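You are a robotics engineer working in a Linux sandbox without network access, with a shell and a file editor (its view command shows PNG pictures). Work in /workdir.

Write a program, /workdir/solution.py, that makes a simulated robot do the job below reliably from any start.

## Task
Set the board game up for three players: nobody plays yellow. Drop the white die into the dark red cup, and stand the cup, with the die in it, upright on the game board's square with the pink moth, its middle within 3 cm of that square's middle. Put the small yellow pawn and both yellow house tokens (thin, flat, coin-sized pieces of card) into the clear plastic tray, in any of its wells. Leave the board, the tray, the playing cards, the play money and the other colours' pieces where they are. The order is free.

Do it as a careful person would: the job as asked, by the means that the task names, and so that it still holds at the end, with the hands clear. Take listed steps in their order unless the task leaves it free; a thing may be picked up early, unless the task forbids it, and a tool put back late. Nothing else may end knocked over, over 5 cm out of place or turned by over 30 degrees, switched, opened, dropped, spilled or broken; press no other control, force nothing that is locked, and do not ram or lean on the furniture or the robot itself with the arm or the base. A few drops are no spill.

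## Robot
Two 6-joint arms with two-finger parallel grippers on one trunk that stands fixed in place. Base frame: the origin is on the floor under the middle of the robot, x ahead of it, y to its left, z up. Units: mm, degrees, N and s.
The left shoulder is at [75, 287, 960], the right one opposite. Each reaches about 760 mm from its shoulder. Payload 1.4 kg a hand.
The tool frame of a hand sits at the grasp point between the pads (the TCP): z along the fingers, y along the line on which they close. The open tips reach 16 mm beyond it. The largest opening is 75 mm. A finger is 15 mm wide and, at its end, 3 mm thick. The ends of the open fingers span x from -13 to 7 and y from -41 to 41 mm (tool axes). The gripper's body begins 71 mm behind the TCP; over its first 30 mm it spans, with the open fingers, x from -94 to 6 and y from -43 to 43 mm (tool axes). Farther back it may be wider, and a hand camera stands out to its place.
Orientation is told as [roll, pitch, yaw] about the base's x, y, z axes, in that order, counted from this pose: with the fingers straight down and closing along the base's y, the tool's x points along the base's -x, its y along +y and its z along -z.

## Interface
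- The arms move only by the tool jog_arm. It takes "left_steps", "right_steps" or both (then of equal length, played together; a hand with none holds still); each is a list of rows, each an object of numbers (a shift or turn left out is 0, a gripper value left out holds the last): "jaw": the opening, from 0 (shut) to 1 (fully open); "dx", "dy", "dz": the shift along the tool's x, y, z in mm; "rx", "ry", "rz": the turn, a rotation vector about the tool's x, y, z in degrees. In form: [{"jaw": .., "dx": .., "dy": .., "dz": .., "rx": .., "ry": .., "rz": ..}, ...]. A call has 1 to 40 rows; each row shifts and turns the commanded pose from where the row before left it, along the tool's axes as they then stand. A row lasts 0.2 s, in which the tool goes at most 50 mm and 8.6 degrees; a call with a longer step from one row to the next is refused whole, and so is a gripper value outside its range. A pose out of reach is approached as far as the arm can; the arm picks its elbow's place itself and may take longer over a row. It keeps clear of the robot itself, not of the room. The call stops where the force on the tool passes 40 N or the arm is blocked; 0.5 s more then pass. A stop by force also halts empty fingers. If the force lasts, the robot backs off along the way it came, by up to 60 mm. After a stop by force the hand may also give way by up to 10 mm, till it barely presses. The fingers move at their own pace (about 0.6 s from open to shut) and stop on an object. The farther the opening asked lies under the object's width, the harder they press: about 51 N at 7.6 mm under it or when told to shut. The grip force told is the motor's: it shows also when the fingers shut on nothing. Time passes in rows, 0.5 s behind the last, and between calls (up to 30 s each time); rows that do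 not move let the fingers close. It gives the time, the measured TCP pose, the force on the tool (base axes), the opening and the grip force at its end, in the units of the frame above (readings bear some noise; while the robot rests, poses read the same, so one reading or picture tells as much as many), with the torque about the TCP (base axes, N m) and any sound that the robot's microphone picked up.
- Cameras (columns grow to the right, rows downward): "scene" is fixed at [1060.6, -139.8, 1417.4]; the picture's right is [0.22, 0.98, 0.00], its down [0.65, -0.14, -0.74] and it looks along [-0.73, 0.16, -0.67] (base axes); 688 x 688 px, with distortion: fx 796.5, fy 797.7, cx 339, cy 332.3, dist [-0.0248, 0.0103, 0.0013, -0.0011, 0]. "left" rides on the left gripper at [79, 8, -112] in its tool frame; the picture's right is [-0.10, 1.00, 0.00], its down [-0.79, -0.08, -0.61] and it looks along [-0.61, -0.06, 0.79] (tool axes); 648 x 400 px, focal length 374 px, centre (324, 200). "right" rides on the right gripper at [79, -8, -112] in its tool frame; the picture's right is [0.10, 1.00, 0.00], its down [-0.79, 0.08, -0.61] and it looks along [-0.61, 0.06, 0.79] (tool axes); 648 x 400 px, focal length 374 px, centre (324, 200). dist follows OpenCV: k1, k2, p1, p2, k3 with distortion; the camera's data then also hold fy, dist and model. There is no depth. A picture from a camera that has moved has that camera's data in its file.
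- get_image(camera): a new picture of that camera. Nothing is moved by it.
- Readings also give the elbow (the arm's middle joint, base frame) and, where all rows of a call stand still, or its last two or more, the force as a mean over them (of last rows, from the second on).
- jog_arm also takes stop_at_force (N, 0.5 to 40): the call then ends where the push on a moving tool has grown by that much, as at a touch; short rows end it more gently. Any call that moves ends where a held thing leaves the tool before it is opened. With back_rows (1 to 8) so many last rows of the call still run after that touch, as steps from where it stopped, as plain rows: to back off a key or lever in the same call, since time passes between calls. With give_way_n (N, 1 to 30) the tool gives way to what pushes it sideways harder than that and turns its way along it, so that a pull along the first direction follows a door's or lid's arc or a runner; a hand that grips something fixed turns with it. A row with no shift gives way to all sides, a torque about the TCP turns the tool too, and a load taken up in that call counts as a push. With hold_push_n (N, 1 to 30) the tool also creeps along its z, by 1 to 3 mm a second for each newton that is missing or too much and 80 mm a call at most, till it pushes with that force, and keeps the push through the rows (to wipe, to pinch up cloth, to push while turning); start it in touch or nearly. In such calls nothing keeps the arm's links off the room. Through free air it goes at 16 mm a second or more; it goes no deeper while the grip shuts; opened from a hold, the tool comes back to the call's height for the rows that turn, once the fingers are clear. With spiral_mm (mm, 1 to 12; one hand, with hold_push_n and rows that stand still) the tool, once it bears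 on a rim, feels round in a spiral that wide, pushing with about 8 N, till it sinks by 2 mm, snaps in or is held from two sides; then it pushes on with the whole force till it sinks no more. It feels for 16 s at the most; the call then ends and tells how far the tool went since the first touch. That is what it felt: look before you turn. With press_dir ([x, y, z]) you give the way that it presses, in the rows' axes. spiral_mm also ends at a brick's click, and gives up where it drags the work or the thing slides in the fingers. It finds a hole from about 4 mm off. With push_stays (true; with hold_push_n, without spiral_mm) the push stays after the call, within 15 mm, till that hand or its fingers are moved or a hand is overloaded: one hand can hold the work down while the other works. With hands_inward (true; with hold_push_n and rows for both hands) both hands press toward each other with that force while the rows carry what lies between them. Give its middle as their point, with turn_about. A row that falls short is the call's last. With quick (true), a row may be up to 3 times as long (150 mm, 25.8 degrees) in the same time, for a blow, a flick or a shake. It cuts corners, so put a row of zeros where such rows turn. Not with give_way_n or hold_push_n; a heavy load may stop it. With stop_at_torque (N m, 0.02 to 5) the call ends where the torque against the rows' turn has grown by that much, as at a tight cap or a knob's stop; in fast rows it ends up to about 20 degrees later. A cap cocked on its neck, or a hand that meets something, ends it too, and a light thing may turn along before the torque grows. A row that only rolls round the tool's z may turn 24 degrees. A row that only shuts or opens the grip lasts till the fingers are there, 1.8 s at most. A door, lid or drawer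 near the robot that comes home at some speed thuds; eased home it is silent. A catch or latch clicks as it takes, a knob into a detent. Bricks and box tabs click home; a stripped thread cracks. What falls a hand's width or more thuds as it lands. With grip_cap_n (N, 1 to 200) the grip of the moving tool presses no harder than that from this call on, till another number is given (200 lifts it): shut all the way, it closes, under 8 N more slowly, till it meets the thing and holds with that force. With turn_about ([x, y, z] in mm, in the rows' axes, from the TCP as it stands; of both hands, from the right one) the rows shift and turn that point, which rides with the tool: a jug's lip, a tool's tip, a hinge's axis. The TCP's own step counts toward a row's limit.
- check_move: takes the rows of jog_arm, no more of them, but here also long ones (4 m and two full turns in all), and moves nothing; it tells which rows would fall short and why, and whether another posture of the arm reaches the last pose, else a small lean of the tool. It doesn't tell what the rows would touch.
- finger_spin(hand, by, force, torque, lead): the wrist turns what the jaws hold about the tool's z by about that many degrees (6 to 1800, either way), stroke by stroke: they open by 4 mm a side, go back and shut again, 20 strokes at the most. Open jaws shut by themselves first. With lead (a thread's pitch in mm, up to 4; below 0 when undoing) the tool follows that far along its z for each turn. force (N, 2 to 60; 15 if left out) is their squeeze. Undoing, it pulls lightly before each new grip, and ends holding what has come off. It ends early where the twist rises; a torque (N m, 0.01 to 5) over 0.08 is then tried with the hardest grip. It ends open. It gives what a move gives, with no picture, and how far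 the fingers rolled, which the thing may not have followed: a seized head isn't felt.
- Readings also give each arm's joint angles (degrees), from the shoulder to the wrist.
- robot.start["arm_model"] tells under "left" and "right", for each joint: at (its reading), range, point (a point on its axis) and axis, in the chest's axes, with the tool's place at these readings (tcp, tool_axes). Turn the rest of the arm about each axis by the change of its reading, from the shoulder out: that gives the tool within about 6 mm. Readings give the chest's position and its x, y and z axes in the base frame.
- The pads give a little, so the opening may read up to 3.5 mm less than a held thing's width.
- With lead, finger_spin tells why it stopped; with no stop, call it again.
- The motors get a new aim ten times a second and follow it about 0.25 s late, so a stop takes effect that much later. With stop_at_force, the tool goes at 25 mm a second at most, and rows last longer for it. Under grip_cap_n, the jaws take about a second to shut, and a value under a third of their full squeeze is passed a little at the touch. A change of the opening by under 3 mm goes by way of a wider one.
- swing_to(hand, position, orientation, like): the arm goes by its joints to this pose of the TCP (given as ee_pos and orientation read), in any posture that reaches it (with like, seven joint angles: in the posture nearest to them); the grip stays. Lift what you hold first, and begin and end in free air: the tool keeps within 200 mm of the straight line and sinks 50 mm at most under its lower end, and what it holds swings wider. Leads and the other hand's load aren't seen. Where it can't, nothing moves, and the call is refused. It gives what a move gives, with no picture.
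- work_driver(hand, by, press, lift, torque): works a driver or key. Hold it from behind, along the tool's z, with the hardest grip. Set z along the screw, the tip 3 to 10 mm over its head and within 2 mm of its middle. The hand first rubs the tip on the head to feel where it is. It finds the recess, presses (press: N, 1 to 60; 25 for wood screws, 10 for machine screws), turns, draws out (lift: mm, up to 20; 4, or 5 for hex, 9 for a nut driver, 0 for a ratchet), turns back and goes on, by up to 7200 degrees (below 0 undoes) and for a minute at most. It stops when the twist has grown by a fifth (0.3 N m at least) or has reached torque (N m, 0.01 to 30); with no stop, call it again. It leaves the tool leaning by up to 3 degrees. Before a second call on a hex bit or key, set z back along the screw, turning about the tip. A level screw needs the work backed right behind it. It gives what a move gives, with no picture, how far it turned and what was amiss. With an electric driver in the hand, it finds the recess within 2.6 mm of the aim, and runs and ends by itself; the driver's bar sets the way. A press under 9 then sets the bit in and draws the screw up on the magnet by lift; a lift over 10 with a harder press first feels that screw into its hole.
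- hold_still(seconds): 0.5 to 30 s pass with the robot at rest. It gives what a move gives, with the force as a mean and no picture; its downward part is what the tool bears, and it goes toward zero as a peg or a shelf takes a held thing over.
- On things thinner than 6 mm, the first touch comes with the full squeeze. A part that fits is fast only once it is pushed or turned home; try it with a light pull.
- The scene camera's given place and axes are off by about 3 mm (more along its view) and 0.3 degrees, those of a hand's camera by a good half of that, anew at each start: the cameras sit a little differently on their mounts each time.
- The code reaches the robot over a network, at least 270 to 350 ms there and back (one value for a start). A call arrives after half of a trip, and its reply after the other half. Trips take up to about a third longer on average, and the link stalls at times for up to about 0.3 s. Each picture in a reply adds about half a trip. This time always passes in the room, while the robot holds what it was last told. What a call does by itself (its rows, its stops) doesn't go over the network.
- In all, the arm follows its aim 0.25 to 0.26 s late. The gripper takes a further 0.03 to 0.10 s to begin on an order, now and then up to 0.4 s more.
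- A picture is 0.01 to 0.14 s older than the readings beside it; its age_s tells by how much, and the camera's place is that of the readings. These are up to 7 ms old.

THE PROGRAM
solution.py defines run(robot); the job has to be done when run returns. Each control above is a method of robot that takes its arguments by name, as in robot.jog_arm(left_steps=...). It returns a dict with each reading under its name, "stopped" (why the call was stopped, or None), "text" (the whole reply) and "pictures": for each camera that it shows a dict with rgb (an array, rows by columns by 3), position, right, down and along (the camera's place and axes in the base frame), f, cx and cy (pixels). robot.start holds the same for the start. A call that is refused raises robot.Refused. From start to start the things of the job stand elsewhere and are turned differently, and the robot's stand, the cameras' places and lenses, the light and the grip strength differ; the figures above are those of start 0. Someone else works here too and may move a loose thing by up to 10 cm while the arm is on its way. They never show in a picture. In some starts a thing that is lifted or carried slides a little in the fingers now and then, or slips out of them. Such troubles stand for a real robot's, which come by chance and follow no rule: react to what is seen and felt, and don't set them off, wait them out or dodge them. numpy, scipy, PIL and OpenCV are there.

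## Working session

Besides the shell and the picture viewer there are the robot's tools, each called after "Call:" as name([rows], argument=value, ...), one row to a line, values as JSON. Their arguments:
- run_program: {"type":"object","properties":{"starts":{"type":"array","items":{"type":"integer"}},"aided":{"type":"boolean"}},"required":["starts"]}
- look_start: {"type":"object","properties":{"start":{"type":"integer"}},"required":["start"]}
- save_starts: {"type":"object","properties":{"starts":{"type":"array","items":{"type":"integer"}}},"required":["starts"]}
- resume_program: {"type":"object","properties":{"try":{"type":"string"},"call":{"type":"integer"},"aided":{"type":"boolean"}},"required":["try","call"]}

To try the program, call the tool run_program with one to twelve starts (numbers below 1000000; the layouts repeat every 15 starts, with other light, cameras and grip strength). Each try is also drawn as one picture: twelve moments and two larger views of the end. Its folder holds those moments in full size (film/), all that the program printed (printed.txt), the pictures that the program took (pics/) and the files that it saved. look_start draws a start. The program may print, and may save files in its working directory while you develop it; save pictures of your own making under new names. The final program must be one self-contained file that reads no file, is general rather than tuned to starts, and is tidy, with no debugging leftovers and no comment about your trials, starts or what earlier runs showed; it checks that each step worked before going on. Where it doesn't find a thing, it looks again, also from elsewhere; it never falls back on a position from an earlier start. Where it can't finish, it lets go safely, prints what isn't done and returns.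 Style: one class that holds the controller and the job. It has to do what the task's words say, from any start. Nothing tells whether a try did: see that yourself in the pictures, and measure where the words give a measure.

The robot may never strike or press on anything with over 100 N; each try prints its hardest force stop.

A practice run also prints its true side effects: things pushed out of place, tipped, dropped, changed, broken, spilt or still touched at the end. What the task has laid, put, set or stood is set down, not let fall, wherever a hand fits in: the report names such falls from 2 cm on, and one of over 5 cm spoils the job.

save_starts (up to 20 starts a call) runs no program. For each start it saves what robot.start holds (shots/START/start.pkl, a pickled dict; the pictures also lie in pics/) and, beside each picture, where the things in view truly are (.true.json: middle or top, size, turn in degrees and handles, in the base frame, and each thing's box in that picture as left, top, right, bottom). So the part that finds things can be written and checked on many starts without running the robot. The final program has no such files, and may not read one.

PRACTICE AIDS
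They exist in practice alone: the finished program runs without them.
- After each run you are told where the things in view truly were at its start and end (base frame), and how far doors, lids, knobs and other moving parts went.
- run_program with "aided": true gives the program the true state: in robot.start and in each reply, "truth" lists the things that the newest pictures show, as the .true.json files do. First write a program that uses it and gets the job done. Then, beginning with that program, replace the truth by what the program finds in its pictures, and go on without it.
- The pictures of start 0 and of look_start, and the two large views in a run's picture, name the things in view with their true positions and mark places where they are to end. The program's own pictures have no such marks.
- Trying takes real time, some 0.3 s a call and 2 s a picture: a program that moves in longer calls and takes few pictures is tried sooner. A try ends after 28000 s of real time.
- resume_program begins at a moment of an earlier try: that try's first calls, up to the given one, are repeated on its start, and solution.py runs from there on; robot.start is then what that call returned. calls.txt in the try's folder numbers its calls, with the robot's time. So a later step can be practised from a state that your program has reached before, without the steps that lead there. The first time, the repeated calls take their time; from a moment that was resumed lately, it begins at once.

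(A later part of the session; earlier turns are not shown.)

Call:
run_program(starts=[3,7,12,10], aided=true)

```text
start 3: the program ran to its end; ended at 995 s after 413 calls; force stops 0; side effects: none; picture: runs/034_start3/film.png
truly, at the start (base frame, mm): die middle [383.0, -22.0, 746.0], turned 19.0 degrees; dice cup middle [365.0, -142.0, 778.0], turned 155.0 degrees; pink moth square top [495.0, -219.0, 741.0], turned -90.0 degrees; yellow pawn middle [375.0, 53.0, 745.0], turned -90.0 degrees; clear game tray middle [562.0, 87.0, 753.0], turned -1.0 degrees; yellow house token middle [406.0, 180.0, 740.0], turned -148.0 degrees; yellow house token middle [400.0, 359.0, 740.0], turned -128.0 degrees; yellow-backed silver whale card middle [403.0, -247.0, 746.0]; yellow-backed golden moth card middle [400.0, -247.0, 744.0]; yellow-backed night moth card middle [399.0, -247.0, 743.0]; yellow-backed red crane card middle [402.0, -248.0, 745.0]; yellow-backed sand crab card middle [397.0, -249.0, 742.0]; yellow-backed purple crab card middle [393.0, -249.0, 740.0]; yellow-backed turtle card middle [395.0, -251.0, 741.0]; yellow-backed speckled hen card middle [401.0, -250.0, 744.0]; yellow-backed starfish card middle [406.0, -253.0, 742.0]
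truly, at the end (base frame, mm): die middle [383.0, -22.0, 746.0], turned 19.0 degrees; dice cup middle [365.0, -142.0, 778.0], turned 155.0 degrees; pink moth square top [495.0, -219.0, 741.0], turned -90.0 degrees; yellow pawn middle [375.0, 53.0, 745.0], turned -90.0 degrees; clear game tray middle [562.0, 87.0, 753.0], turned -1.0 degrees; yellow house token middle [484.0, 63.0, 754.0], turned -13.0 degrees; yellow house token middle [528.0, 165.0, 744.0], turned -135.0 degrees; blue-backed golden carp card middle [404.0, -352.0, 746.0]; blue-backed pink moth card middle [399.0, -347.0, 740.0]; blue-backed blue whale card middle [402.0, -343.0, 741.0]; blue-backed squid card middle [400.0, -357.0, 741.0]; blue-backed golden pheasant card middle [407.0, -353.0, 745.0]; blue-backed green snail card middle [405.0, -342.0, 742.0]; blue-backed green carp card middle [407.0, -348.0, 745.0]; blue-backed grey heron card middle [407.0, -344.0, 744.0]; yellow-backed turtle card middle [395.0, -251.0, 741.0]
truly, parts that move: game box lid turns from 0 (shut) to 150 (open) degrees: -0 at the start, -0 to -0 on the way, -0 at the end
Setback: no token is in sight.
Setback: no token is in sight.
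Setback: no token is in sight.
Setback: no token is in sight.
Setback: no token is in sight.
Setback: no token is in sight.
Setback: no token is in sight.
Not done: a yellow token is not in the tray.

start 7: the program ran to its end; ended at 156 s after 71 calls; force stops 0; side effects: none; picture: runs/034_start7/film.png
truly, at the start (base frame, mm): die middle [453.0, 99.0, 746.0], turned -94.0 degrees; dice cup middle [415.0, -90.0, 778.0], turned -43.0 degrees; pink moth square top [545.0, -169.0, 741.0], turned -90.0 degrees; yellow pawn middle [425.0, 103.0, 745.0], turned -90.0 degrees; clear game tray middle [618.0, 191.0, 753.0], turned -176.0 degrees; yellow house token middle [466.0, 62.0, 740.0], turned -41.0 degrees; yellow house token middle [389.0, 428.0, 740.0], turned -169.0 degrees; yellow-backed purple crab card middle [443.0, -199.0, 740.0]; yellow-backed golden moth card middle [450.0, -197.0, 744.0]; yellow-backed night moth card middle [449.0, -197.0, 743.0]; yellow-backed sand crab card middle [447.0, -199.0, 742.0]; yellow-backed silver whale card middle [453.0, -197.0, 746.0]; yellow-backed turtle card middle [445.0, -201.0, 741.0]; yellow-backed white egret card middle [453.0, -197.0, 745.0]; yellow-backed red crane card middle [452.0, -198.0, 745.0]; yellow-backed speckled hen card middle [451.0, -200.0, 744.0]
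truly, at the end (base frame, mm): die middle [453.0, 99.0, 746.0], turned -94.0 degrees; dice cup middle [415.0, -90.0, 778.0], turned -43.0 degrees; pink moth square top [545.0, -169.0, 741.0], turned -90.0 degrees; yellow pawn middle [425.0, 103.0, 745.0], turned -90.0 degrees; clear game tray middle [618.0, 192.0, 753.0], turned -176.0 degrees; yellow house token middle [545.0, 160.0, 744.0], turned 112.0 degrees; yellow house token middle [540.0, 202.0, 744.0], turned -169.0 degrees; blue-backed golden carp card middle [454.0, -302.0, 746.0]; blue-backed squid card middle [450.0, -307.0, 741.0]; blue-backed pink moth card middle [449.0, -297.0, 740.0]; blue-backed yellow fish card middle [453.0, -309.0, 742.0]; blue-backed golden pheasant card middle [457.0, -303.0, 745.0]; blue-backed blue whale card middle [452.0, -293.0, 741.0]; blue-backed red beetle card middle [455.0, -307.0, 743.0]; blue-backed green carp card middle [457.0, -298.0, 745.0]; blue-backed brown snail card middle [457.0, -306.0, 744.0]
truly, parts that move: game box lid turns from 0 (shut) to 150 (open) degrees: -0 at the start, -0 to -0 on the way, -0 at the end
The game is set up for three players.

start 12: the program ran to its end; ended at 1155 s after 479 calls; force stops 0; side effects: none; picture: runs/034_start12/film.png
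truly, at the start (base frame, mm): die middle [447.0, -50.0, 746.0], turned -154.0 degrees; dice cup middle [433.0, -162.0, 778.0], turned 83.0 degrees; pink moth square top [545.0, -219.0, 741.0], turned -90.0 degrees; yellow pawn middle [425.0, 53.0, 745.0], turned -90.0 degrees; clear game tray middle [570.0, 60.0, 753.0], turned 0.0 degrees; yellow house token middle [388.0, 150.0, 740.0], turned 129.0 degrees; yellow house token middle [390.0, 294.0, 740.0], turned -71.0 degrees; yellow-backed golden moth card middle [450.0, -247.0, 744.0]; yellow-backed silver whale card middle [453.0, -247.0, 746.0]; yellow-backed night moth card middle [449.0, -247.0, 743.0]; yellow-backed white egret card middle [453.0, -247.0, 745.0]; yellow-backed sand crab card middle [447.0, -249.0, 742.0]; yellow-backed purple crab card middle [443.0, -249.0, 740.0]; yellow-backed red crane card middle [452.0, -248.0, 745.0]; yellow-backed turtle card middle [445.0, -251.0, 741.0]; yellow-backed speckled hen card middle [451.0, -250.0, 744.0]
truly, at the end (base frame, mm): die middle [447.0, -50.0, 746.0], turned -154.0 degrees; dice cup middle [433.0, -162.0, 778.0], turned 83.0 degrees; pink moth square top [545.0, -219.0, 741.0], turned -90.0 degrees; yellow pawn middle [425.0, 53.0, 745.0], turned -90.0 degrees; clear game tray middle [570.0, 60.0, 753.0], turned 0.0 degrees; yellow house token middle [495.0, 134.0, 744.0], turned 45.0 degrees; yellow house token middle [716.0, 280.0, 740.0], turned 26.0 degrees; blue-backed golden carp card middle [454.0, -352.0, 746.0]; blue-backed blue whale card middle [452.0, -343.0, 741.0]; blue-backed squid card middle [450.0, -357.0, 741.0]; yellow-backed purple crab card middle [443.0, -249.0, 740.0]; yellow-backed turtle card middle [445.0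, -251.0, 741.0]; blue-backed golden pheasant card middle [457.0, -353.0, 745.0]; blue-backed green snail card middle [455.0, -342.0, 742.0]; blue-backed green carp card middle [457.0, -348.0, 745.0]; blue-backed yellow fish card middle [453.0, -359.0, 742.0]
truly, parts that move: game box lid turns from 0 (shut) to 150 (open) degrees: -0 at the start, -0 to -0 on the way, -0 at the end
Setback: the token is not in the fingers.
Setback: no token is in sight.
Setback: no token is in sight.
Setback: no token is in sight.
Setback: no token is in sight.
Setback: no token is in sight.
Setback: no token is in sight.
Setback: no token is in sight.
Setback: no token is in sight.
Setback: no token is in sight.
Setback: no token is in sight.
Not done: a yellow token is not in the tray.

start 10: the program ran to its end; ended at 181 s after 76 calls; force stops 0; side effects: yellow house token was let fall 3 cm into its place; picture: runs/034_start10/film.png
truly, at the start (base frame, mm): die middle [431.0, 24.0, 746.0], turned 47.0 degrees; dice cup middle [432.0, -68.0, 778.0], turned 123.0 degrees; pink moth square top [545.0, -169.0, 741.0], turned -90.0 degrees; yellow pawn middle [425.0, 103.0, 745.0], turned -90.0 degrees; clear game tray middle [601.0, 94.0, 753.0], turned 4.0 degrees; yellow house token middle [410.0, 147.0, 740.0], turned 94.0 degrees; yellow house token middle [457.0, 400.0, 740.0], turned -156.0 degrees; yellow-backed golden moth card middle [450.0, -197.0, 744.0]; yellow-backed purple crab card middle [443.0, -199.0, 740.0]; yellow-backed night moth card middle [449.0, -197.0, 743.0]; yellow-backed silver whale card middle [453.0, -197.0, 746.0]; yellow-backed sand crab card middle [447.0, -199.0, 742.0]; yellow-backed red crane card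 middle [452.0, -198.0, 745.0]; yellow-backed turtle card middle [445.0, -201.0, 741.0]; yellow-backed speckled hen card middle [451.0, -200.0, 744.0]; yellow-backed starfish card middle [456.0, -203.0, 742.0]
truly, at the end (base frame, mm): die middle [431.0, 24.0, 746.0], turned 47.0 degrees; dice cup middle [432.0, -68.0, 778.0], turned 123.0 degrees; pink moth square top [545.0, -169.0, 741.0], turned -90.0 degrees; yellow pawn middle [425.0, 103.0, 745.0], turned -90.0 degrees; clear game tray middle [601.0, 94.0, 753.0], turned 4.0 degrees; yellow house token middle [557.0, 137.0, 744.0], turned 103.0 degrees; yellow house token middle [519.0, 163.0, 744.0], turned -8.0 degrees; blue-backed golden carp card middle [454.0, -302.0, 746.0]; blue-backed squid card middle [450.0, -307.0, 741.0]; blue-backed pink moth card middle [449.0, -297.0, 740.0]; blue-backed yellow fish card middle [453.0, -309.0, 742.0]; blue-backed golden pheasant card middle [457.0, -303.0, 745.0]; blue-backed blue whale card middle [452.0, -293.0, 741.0]; blue-backed red beetle card middle [455.0, -307.0, 743.0]; blue-backed brown snail card middle [457.0, -306.0, 744.0]; blue-backed green carp card middle [457.0, -298.0, 745.0]
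truly, parts that move: game box lid turns from 0 (shut) to 150 (open) degrees: -0 at the start, -0 to -0 on the way, -0 at the end
Setback: no hand can take the token to its place.
Setback: no hand can take the upended token to its place.
Setback: the token is not in the fingers.
STOP stopped in row 7 (left hand): the held thing left the tool; the commanded pose is now the measured one
Setback: a move ended early: stopped in row 7 (left hand): the held thing left the tool; the commanded pose is now the measured one.
The game is set up for three players.
```

```bash
cd /workdir && for s in 3 12 10 7; do echo "#### $s"; head -75 runs/034_start$s/dev.txt | sed -E 's/(\| )?(cup|moth|die|pawn|tray)\[[^|]*//g; s/unseen.*//' | grep -vE "^\s*$|touch \[|scene" | cut -c1-170 | head -42; done
```

```text
#### 3
     | token[407. 183.] s0.64 e[1.  2.6] | token[400. 361.] s0.60 e[0.2 2.2] 
== pick token
  perch at [478.7 162.5] [-88.  70.]
[2 left t=11.7] [388. 184. 887.  -0.  -0.   1.]
     token[406. 180.] s1.11 e[-0.4 -0.4] | token[399. 358.] s1.12 e[-0.9 -0.9] 
[3 left t=17.5] [405. 179. 790.  -0.  -1.   0.]
     token[406. 179.] s1.39 e[-0.3 -0.8]   
  lower left [401.7 179.2 756.    0.    0.    0. ] miss [ 1.3 -0.5  0.5 -0.2 -0.1 -0.1] lag [ 4.  -0.2  5.  -0.  -0.7  0.2] True
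  seat [0.15, -0.11, -0.2] roll -0.4 pitch 0 yaw 0 F [3.4, -0.5, 5.4]
  grip left 37.9 -> 19.4 slide [-0.5  0.1]
  carried token [473.3 158.9 812.3  -0.2  -6.3   0.1] w 19.4 19.4
  lower left [472.3 159.  785.5   0.   -6.    0. ] miss [-0.3 -0.6  1.9 -0.2 -0.1 -0. ] lag [ 2.5 -1.4  8.  -0.7 -0.7  0. ] True
  grip left 19.4 -> 29.2 slide [-1.7  0.5]
[5 left t=50.0] [469. 159. 819.   0.  -5.  -0.]
     token[452. 158.] s1.29 e[ 0.4 -0.9]   
     | token[399. 358.] s1.12 e[-0.8 -1.3] | token[452. 158.] s1.29 e[ 0.5 -0.9]   
== pick token
[7 left t=68.8] [448. 176. 888.   1.  -0. -89.]
     | token[452. 158.] s1.10 e[ 0.5 -0.7]   
[8 left t=75.4] [453. 159. 797.   1.  -0. -90.]
     token[452. 158.] s1.38 e[ 0.5 -0.7]   
== slide token [452.5 158.3] [-1.  0.]
  lower left [449.5 158.3 757.5   0.    0.  -90. ] miss [ 0.  -0.3 -0.6 -0.1 -0.   0.1] lag [ 2.6 -0.1  4.8  0.3 -0.4  0. ] True
[9 left t=90.6] [415. 154. 818.   4.   0. -90.]
     token[416. 158.] s1.33 e[ 0.4 -0.4]   
     | token[399. 358.] s1.12 e[-0.7 -1.2] | token[416. 157.] s1.33 e[ 0.5 -0.5]   
== pick token
  perch at [475.6  59.2] [-87. -30.]
[11 left t=110.8] [395. 159. 887.  -0.  -1.   1.]
     token[399. 358.] s1.14 e[-0.5 -1.1] | token[416. 158.] s1.11 e[ 0.3 -0.3]   
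[12 left t=117.4] [413. 156. 789.  -0.  -0.   0.]
     | token[416. 158.] s1.42 e[0.5 0.3]   
  lower left [412.5 158.3 756.    0.    0.    0. ] miss [ 1.3 -0.3  1.1 -0.  -0.2 -0. ] lag [ 2.4 -3.   5.4 -0.3 -0.6  0.3] True
  seat [-0.0, -0.05] roll -0.1 pitch 0 yaw 0 F [3.0, -1.7, 5.2]
  grip left 38.1 -> 19.5 slide [-0.4  0.7]
  carried token [465.9  59.6 813.8  -0.7 -19.4  -0. ] w 19.5 19.5
  lower left [466.9  59.6 786.1   0.  -20.    0. ] miss [-0.4  0.6 -0.3  0.3  0.1  0.1] lag [ 1.7  0.2  5.  -0.4 -0.3  0.2] True
  grip left 19.5 -> 29.4 slide [-0.2  0.1]
[14 left t=150.3] [464.  63. 820.   1. -19.  -0.]
     token on the tray's wall[474.  61.]0 s1.32 e[ 0.4 -0.9]   
     | token[400. 358.] s1.14 e[-0.4 -1. ] 
== pick token
#### 12
     | token[376. 144.] s0.65 e[-12.4  -6.2] | token[377. 288.] s0.62 e[-12.6  -6.2] 
== pick token
  perch at [474.5 125. ] [-88.  70.]
[2 left t=11.1] [356. 144. 887.   0.   0.   0.]
     token[387. 146.] s0.95 e[-0.6 -3.5] | token[390. 290.] s0.96 e[-0.4 -4.4] 
[3 left t=16.8] [384. 145. 790.  -1.  -1.  -0.]
     token[388. 147.] s1.26 e[ 0.3 -2.9] 
  lower left [384.3 147.1 756.    0.    0.    0. ] miss [ 0.5  1.  -0.6  0.  -0.   0. ] lag [ 2.1 -1.4  4.6 -0.3 -0.4  0.1] True
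  seat [0.01, -0.11] roll 0.5 pitch 0 yaw 0 F [2.3, -1.1, 6.2]
  grip left 38.1 -> 19.6 slide [ 0.  -0.2]
  carried token [475.  126.  812.   -0.6 -11.9   0. ] w 19.6 19.6
  lower left [476.5 129.  785.9   0.  -12.    0. ] miss [-1.   1.3 -2.   0.1  0.1 -0.1] lag [ 0.  -1.   3.6 -0.3 -0.3  0.3] True
  grip left 19.6 -> 29.4 slide [0.3 0. ]
[5 left t=49.1] [472. 131. 817.   1. -11.  -1.]
     token[498. 130.] s0.91 e[ 3.3 -3.9]   
     | token[390. 290.] s0.96 e[ 0.1 -3.9] | token[495. 131.] s0.91 e[ 0.3 -3.2]   
== pick token
  perch at [483.1  28.6] [-87. -30.]
[7 left t=64.8] [367. 291. 888.  -0.   1.   1.]
     token[390. 290.] s0.97 e[-0.4 -3.9] | token[495. 130.] s0.69 e[-0.4 -3.6]   
[8 left t=70.7] [387. 290. 789.  -0.  -0.   0.]
     token[390. 290.] s1.27 e[-0.3 -3.7] | token[495. 130.] s0.79 e[-0.5 -3.6]   
  lower left [385.7 290.3 756.    0.    0.    0. ] miss [ 1.5  0.6  1.   0.  -0.2 -0. ] lag [ 3.3  0.1  5.4 -0.2 -0.6  0.3] True
  seat [0.21, -0.03, -0.14] roll -0.2 pitch 0 yaw 0 F [1.0, -1.1, 4.6]
  grip left 38.3 -> 15.2 slide [0.  0.6]
Setback: the token is not in the fingers.
  grip left 15.1 -> 25.0 slide [ 0.  -0.9]
[9 left t=92.7] [385. 292. 794.  -0.   2.  -0.]
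     token[495. 131.] s0.75 e[-0.4 -3.5]   
     | token[494. 131.] s0.75 e[-0.7 -3.3]   
[11 left t=110.7] [376.  13. 925.   1.   2.   1.]
[12 left t=115.7] [375. 188. 923.  -0.  -0.   0.]
     | token[494. 131.] s0.70 e[-1.1 -3.5]   
[13 right t=124.6] [ 374. -171.  926.    0.   -0.   -0.]
[14 left t=133.7] [374. 370. 926.  -0.   0.   1.]
[15 right t=141.5] [ 371. -331.  927.   -1.   -0.   -1.]
[16 left t=150.8] [374. 497. 926.   0.  -1.   0.]
[17 left t=157.0] [444.  15. 925.   1. -15.  -1.]
     token[494. 132.] s0.88 e[-1.1 -2.2]   
[18 left t=161.4] [446. 187. 922.  -0. -18.   0.]
     token[494. 132.] s0.79 e[-0.5 -2.4]   
[19 right t=170.9] [ 442. -171.  926.   -2.  -19.   -1.]
#### 10
     | token[453. 398.] s0.72 e[-4.  -2.2] | token[409. 144.] s0.63 e[-1.4 -2.6] 
== pick token
  perch at [509.9 154.5] [-88.  70.]
[2 left t=11.8] [434. 400. 888.   0.  -0.   1.]
     token[455. 400.] s0.90 e[-2.1  0.1]   
[3 left t=17.6] [453. 400. 791.   0.  -1.   0.]
     token[455. 399.] s1.16 e[-1.8 -0.5]   
  lower left [451.2 399.5 756.    0.    0.    0. ] miss [-1.6 -0.2  0.1 -0.2  0.6 -0.1] lag [-1.5  0.   3.8 -0.5  0.2  0.3] True
  seat [-0.04, 0.01] roll 0.2 pitch 0 yaw 0 F [3.2, 1.0, 4.3]
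  grip left 38.0 -> 19.7 slide [0.5 0.1]
  carried token [504.3 156.2 813.5  -0.2 -11.1  -0.6] w 19.7 19.7
  lower left [502.3 156.8 785.9   0.  -12.    0. ] miss [ 0.4 -0.7 -0.5 -0.  -0.2 -0. ] lag [ 2.4 -2.   6.8 -0.4 -0.5 -0.1] True
  grip left 19.7 -> 29.5 slide [-0.1  0.2]
[5 left t=52.0] [500. 158. 820.   0. -11.  -0.]
     token[520. 156.] s0.83 e[ 0.7 -6.5]   
     | token[410. 141.] s0.63 e[-0.2 -6.3] | token[518. 157.] s0.83 e[-0.6 -5.6]   
== pick token
  perch at [552.3  54.2] [-55. -30.]
Setback: no hand can take the token to its place.
     | token[518. 157.] s0.83 e[-0.7 -5.5] | upended token[419. 144.]0 s1.00 e[ 9.1 -2.6]   
== pick token
Setback: no hand can take the upended token to its place.
     | token[518. 158.] s0.83 e[-0.7 -5.5]   
[9 left t=82.6] [379.  13. 928.   2.   2.   0.]
     | token[407. 139.] s0.81 e[-3.5 -7.8] 
== pick token
[10 left t=88.5] [391. 150. 884.  -0.   0. -45.]
     | token[516. 158.] s0.70 e[-2.8 -5.2] | token[407. 140.] s0.91 e[-2.8 -6.8]   
[11 left t=94.8] [408. 141. 791.  -0.  -1. -45.]
     token[517. 158.] s0.81 e[-2.4 -5.4] | token[408. 140.] s1.17 e[-2.4 -7. ]   
  lower left [404.8 142.9 756.    0.    0.  -45. ] miss [-1.5  1.2 -0.7  0.   0.4  0.1] lag [ 1.  -1.5  4.7  0.  -0.4 -0.1] True
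  seat [-0.09, 0.13] roll -0.3 pitch 0 yaw -45 F [1.6, -1.3, 5.3]
  grip left 38.7 -> 16.4 slide [ 1.  -0.8]
Setback: the token is not in the fingers.
  grip left 15.6 -> 25.4 slide [0.1 0.5]
[12 left t=118.9] [403. 144. 793.  -1.   2. -45.]
     token[517. 158.] s0.80 e[-2.2 -5.3]   
     | token[517. 158.] s0.80 e[-2.3 -5.2] | token[471.  82.] s0.67 e[-2.5 -6.8]   
== pick token
[14 left t=137.6] [455.  85. 888.   1.   2.   1.]
     token[516. 157.] s0.72 e[-2.8 -5.6] | token[471.  82.] s0.92 e[-3.3 -7.2]   
[15 left t=143.7] [467.  80. 790.  -0.  -1.   0.]
#### 7
     | token[468.  66.] s0.70 e[1.6 3.8] | token[390. 434.] s0.55 e[0.8 5.6] 
== pick token
  perch at [532.8 167.5] [88. 20.]
[2 left t=14.0] [ 473.   84.  891.    0.   -0. -104.]
     token[467.  58.] s0.94 e[ 1.  -3.6] 
[3 left t=20.2] [ 470.   61.  793.    1.    0. -105.]
     token[467.  59.] s1.22 e[ 0.7 -2.8] 
  lower left [ 467.7   63.1  756.     0.     0.  -105. ] miss [-2.4  0.6  0.5 -0.6  0.1 -0.1] lag [ 0.4 -1.6  9.1  0.5  0.2  0.1] True
  seat [-0.2, -0.13, -0.1] roll -0.4 pitch 0 yaw -105 F [2.4, -3.1, 3.3]
  grip left 37.7 -> 19.4 slide [-0.1  1.3]
  carried token [519.4 159.1 805.8  -0.6 -18.2  -0.1] w 19.4 19.4
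  lower left [522.6 160.9 786.1   0.  -20.    0. ] miss [ 0.1  0.7  2.1 -0.1 -0.4  0.1] lag [-0.1  0.4  5.6 -0.2 -0.6  0.3] True
  grip left 19.4 -> 29.6 slide [-0.3 -0.8]
[5 left t=54.8] [518. 162. 822.   0. -19.  -0.]
     token[547. 159.] s0.84 e[ 1.8 -0.6]   
     | token[391. 425.] s0.55 e[ 1.7 -3.3] | token[547. 158.] s0.84 e[ 1.7 -2.3]   
== pick token
  perch at [530.  211.2] [ 87. -30.]
[7 left t=71.8] [369. 424. 888.   0.   0.   0.]
     token[390. 426.] s0.90 e[ 1.  -1.9]   
[8 left t=77.6] [389. 429. 790.   0.  -1.   0.]
     token[390. 427.] s1.22 e[ 1.4 -1.3]   
  lower left [386.4 426.7 756.    0.    0.    0. ] miss [-0.5 -0.3 -0.5 -0.1  0.1  0.1] lag [ 2.5  2.2  4.7  0.4 -0.4  0.2] True
  seat [-0.32, 0.1, 0.16] roll 0.1 pitch 0 yaw 0 F [3.7, 1.7, 5.9]
  grip left 38.5 -> 19.6 slide [-1.8 -1.8]
  carried token [517.1 214.1 813.6  -0.9 -20.2   0.5] w 19.6 19.6
  lower left [520.5 212.1 786.1   0.  -20.    0. ] miss [ 0.4  0.2 -1.4  0.4 -0.  -0.1] lag [ 5.  -0.6  7.  -0.2 -0.9  0.3] True
  grip left 19.6 -> 29.3 slide [-0.2 -0.1]
[10 left t=112.9] [518. 213. 819.   1. -19.  -0.]
     token[547. 158.] s0.83 e[ 1.6 -1.6] | token on the tray's wall[531. 211.]0 s1.14 e[ 1.2 -0.8]   
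     | token[546. 158.] s0.83 e[ 1.4 -1.9]   
== pick token
[12 left t=130.8] [530. 200. 890.  -1.  -1.  90.]
     token on the tray's wall[530. 211.]0 s0.92 e[ 0.3 -1.3]   
[13 left t=136.0] [532. 209. 824.  -1.  -0.  90.]
     token on the tray's wall[530. 211.]0 s1.04 e[ 0.2 -1.1]   
== slide token on the tray's wall [530.2 210.9] [ 0.6 -0.8]
  lower left [530.2 210.9 783.5   0.    0.   90. ] miss [ 1.   0.2  1.4 -0.2 -0.   0. ] lag [ 3.3 -0.7  7.9 -1.  -0.4  0.1] True
[14 left t=147.5] [550. 187. 819.   1.   0.  90.]
     token[546. 159.] s1.05 e[ 0.7 -1.2] | token[540. 201.] s0.88 e[ 0.1 -1.1]   
     | token[546. 159.] s1.05 e[ 0.7 -0.9] | token[540. 201.] s0.88 e[ 0.3 -0.8]   
The game is set up for three players.
```

```bash
cd /workdir; ls; cat build.sh; wc -l src/*.py; cat src/10_head.py
```

```text
__pycache__
a1.py
a10.py
a11.py
a2.py
a3.pkl
a3.py
a4.py
a5.py
a6.py
a7.py
a7b.py
a8.py
a9.pkl
a9.py
build.sh
cam.py
data.py
dev.py
e4.py
ed.py
exp1.py
exp10.py
exp2.py
exp3.py
exp4.py
exp5.py
exp6.py
exp7.py
exp8.py
exp9.py
lg.py
lib.py
lib_old.py
mont.py
old
pics
pk.py
pk2.py
pk3.py
pk4.py
pk5.py
pv.py
rp.py
runs
shots
sm.py
solution.py
src
src_dev.py
start0
t1.py
t10.py
t11.py
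t12.py
t13.py
t14.py
t15.pkl
t15.py
t16.py
t17.py
t18.pkl
t18.py
t19.py
t2.py
t20.pkl
t20.py
t21.py
t3.py
t4.py
t5.py
t6.py
t7.py
t8.py
t9.pkl
t9.py
t9b.py
t9c.py
tr.py
v
vw.py
cd /workdir; cat src/*.py > lib.py
if [ "$1" = final ]; then cp lib.py solution.py; else cat lib.py src_dev.py > solution.py; fi
  178 src/10_head.py
  432 src/20_vision.py
   54 src/30_kinds.py
  717 src/40_ctrl.py
 1381 total
"""Sets the board game up for three players.

The die goes into the dark red cup, the cup onto the board's pink moth square, and the yellow
pawn and both yellow house tokens into the clear tray.  Units: mm, degrees, N.  A pose is
[x, y, z, roll, pitch, yaw] of a hand's TCP; a negative pitch leans the fingers outward.
"""
from collections import Counter
from contextlib import suppress
from functools import partial
from itertools import product
from types import SimpleNamespace

import cv2
import numpy as np
from scipy import ndimage
from scipy.optimize import minimize
from scipy.spatial.transform import Rotation

# The robot.
HANDS = ("left", "right")
JOINTS = [0, 1, 3, 4, 5, 6]             # the readings' third joint does not exist
TOOL_DOWN = np.diag([-1.0, 1.0, -1.0])  # tool axes at zero roll, pitch and yaw
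SHOULDERS = {"left": np.array([75.0, 287.0, 960.0]), "right": np.array([75.0, -287.0, 960.0])}
PARK = {"left": np.array([195.0, 320, 1000, 0, 0, 45]), "right": np.array([195.0, -320, 1000, 0, 0, -45])}
WRIST = (-44.0, 0.0, -240.0)            # the forearm's end in tool axes
CAMERA = (79.0, 0.0, -112.0)
REACH, WRIST_TURN = 505.0, 105.0        # from shoulder to wrist; yaw against the arm's direction
FULL_OPENING = 75.0
TIP = 16.0                              # the fingertips' reach beyond the TCP
# Sections through a finger: tool z, least and greatest tool x, thickness.
FINGER = np.array([[TIP, -6, 6, 3], [-25, -42, 9, 11], [-40, -62, 10, 19],
                   [-48, -96, 10, 23], [-72, -96, 12, 24]])
HAND_PLAY = [0.2] * 3 + [1.0] * 3       # the part of a hand's error that changes with every move
SAG = 5.0                               # how far a rising hand stays under its command

# The table and the things.
TABLE_Z = 740.0
TRAVEL_Z, LOOK_Z, SEARCH_Z = 865.0, 885.0, 925.0
WORK_AREA = (np.array([550.0, 70.0]), (290.0, 480.0))  # middle and half sizes
TOKEN_RADIUS = 10.5
DIE_SIDE = 13.0
PAWN_AXIS_HEIGHT = 5.5
CUP_HEIGHT, CUP_FLOOR, CUP_RIM_RADIUS, CUP_FOOT_RADIUS = 75.0, 3.0, 31.5, 26.0
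BOARD_CORNERS = [(x, y) for x in (-33, 400) for y in (-285, 120)]  # from the moth square's middle
TRAY_HEIGHT, TRAY_FLOOR, TRAY_HALF, TRAY_DIVIDER = 26.0, 3.5, (94, 132), -30
# The floors of the tray's wells in its own axes: middle and half sizes.
WELLS = [((0, 50), (82, 70)), ((46, -80), (36, 39)), ((-46, -80), (36, 39))]
DIE_FACES = [[(0, 0)], [(-1, -1), (1, 1)], [(-1, -1), (0, 0), (1, 1)],
             [(-1, -1), (-1, 1), (1, -1), (1, 1)],
             [(-1, -1), (-1, 1), (0, 0), (1, -1), (1, 1)],
             [(-1, -1), (-1, 0), (-1, 1), (1, -1), (1, 0), (1, 1)]]


class Setback(Exception):
    """A step did not work out; the job goes on from a fresh look."""


# ---------------------------------------------------------------- geometry

def turn(vector):
    """The matrix of a rotation vector given in degrees."""
    return Rotation.from_rotvec(vector, degrees=True).as_matrix()


def heading(angle):
    return np.array([np.cos(np.radians(angle)), np.sin(np.radians(angle))])


def plane_turn(angle):
    """Columns: the x and y axes of a thing turned by this angle."""
    return np.column_stack([heading(angle), heading(angle + 90)])


def wrapped(angle, period=360):
    return (angle + period / 2) % period - period / 2


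def at_height(xy, z):
    xy = np.asarray(xy, float)[..., :2]
    return np.concatenate([xy, np.full(xy.shape[:-1] + (1,), float(z))], -1)


def distance(a, b):
    return np.linalg.norm(np.asarray(a)[..., :2] - np.asarray(b)[..., :2], axis=-1)


def tool_axes(pose):
    return Rotation.from_euler("xyz", pose[..., 3:], degrees=True).as_matrix() @ TOOL_DOWN


def in_base(pose, points):
    """Points given in tool axes, at one pose or at each of many."""
    return np.atleast_2d(points) @ np.swapaxes(tool_axes(pose), -1, -2) + pose[..., None, :3]


def pose_with(tool_point, place, orientation):
    """The pose at which a point of the tool lies at a place."""
    pose = np.r_[place, orientation].astype(float)
    return np.r_[pose[:3] - tool_axes(pose) @ tool_point, orientation]


def touching_pose(tool_point, xy, orientation):
    """The pose with a point of the tool over xy and the fingertips on the table."""
    pose = pose_with(tool_point, at_height(xy, 0), orientation)
    tips = in_base(pose, [(x, 0, TIP) for x in FINGER[0, 1:3]])
    return raised(pose, TABLE_Z - tips[:, 2].min())


def raised(pose, height):
    return pose + np.multiply.outer(height, [0, 0, 1, 0, 0, 0])


def at_least(pose, z):
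    return raised(pose, np.maximum(z - pose[..., 2], 0))


def lookout(pose):
    """A high pose from which the hand's camera sees the surroundings of a low one."""
    axes = tool_axes(pose)
    back = axes[:, 2] * (LOOK_Z - pose[2]) / axes[2, 2] + 15 * axes[:, 0]
    return pose + np.r_[back, 0, 0, 0]


def disturbed(pose, error):
    """A pose after a turn (error[:3]) about its TCP and a shift (error[3:])."""
    axes = turn(error[:3]) @ tool_axes(pose) @ TOOL_DOWN
    roll, pitch, yaw = Rotation.from_matrix(axes).as_euler("xyz", degrees=True)
    return np.r_[pose[:3] + error[3:], roll, pitch, pose[5] + wrapped(yaw - pose[5])]


def pressing(hand, pose, depth):
    """The command that makes a hand on the table push straight down.

    The soft arm yields mostly at its shoulder, so the command has to turn about that.
    """
    arm = pose[:3] - SHOULDERS[hand]
    swing = np.cross((0, 0, 1), arm) * depth / (arm[:2] @ arm[:2])
    return disturbed(pose, np.r_[np.degrees(swing), np.cross(swing, arm)])


def strain(hand, poses):
    """How hard poses are for an arm: over 1 where it cannot reach them from above."""
    arm = in_base(at_least(poses, TRAVEL_Z), WRIST)[..., 0, :] - SHOULDERS[hand]
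    twist = poses[..., 5] - np.degrees(np.arctan2(arm[..., 1], arm[..., 0]))
    return np.maximum(np.linalg.norm(arm, axis=-1) / REACH, np.abs(twist) / WRIST_TURN)


def joint_axes(model, angles):
    """The directions of an arm's joint axes at the given joint angles."""
    rotation, axes = np.eye(3), []
    for joint in JOINTS:
        axes.append(rotation @ model["axis"][joint])
        rotation = turn(axes[-1] * (angles[joint] - model["at"][joint])) @ rotation
    return np.array(axes)


def hand_solids(opening):
    """The gripper as convex solids, each given by its corners in tool axes."""
    def section(row, side):
        z, x0, x1, thickness = row
        return [(x, side * (opening / 2 + y), z) for x in (x0, x1) for y in (0, thickness)]

    solids = [np.array(section(a, side) + section(b, side))
              for side in (-1, 1) for a, b in zip(FINGER, FINGER[1:])]
    body = [(x, y, z) for x in (-96, 10) for y in (-45, 45) for z in (-62, -85)]
    return solids + [np.array(body, float)]


def hand_points(opening):
    """Points all over the outside of the fingers, the gripper's body and the camera."""
    points = []
    for z in (16, 10, 4, -2, -8, -14, -20, -28, -36, -48, -60):
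        x0, x1, thickness = (np.interp(-z, -FINGER[:, 0], column) for column in FINGER.T[1:])
        points += [(x, side * (opening / 2 + y), z) for side in (-1, 1) for y in (0, thickness)
                   for x in np.linspace(x0, x1, int((x1 - x0) / 20) + 2)]
    points += [(x, y, -62) for x in np.linspace(-96, 10, 5) for y in (-45, -15, 15, 45)]
    points += [(x, y, -92) for x in (50, 78, 105) for y in (-32, 0, 32)]
    return np.array(points)
```

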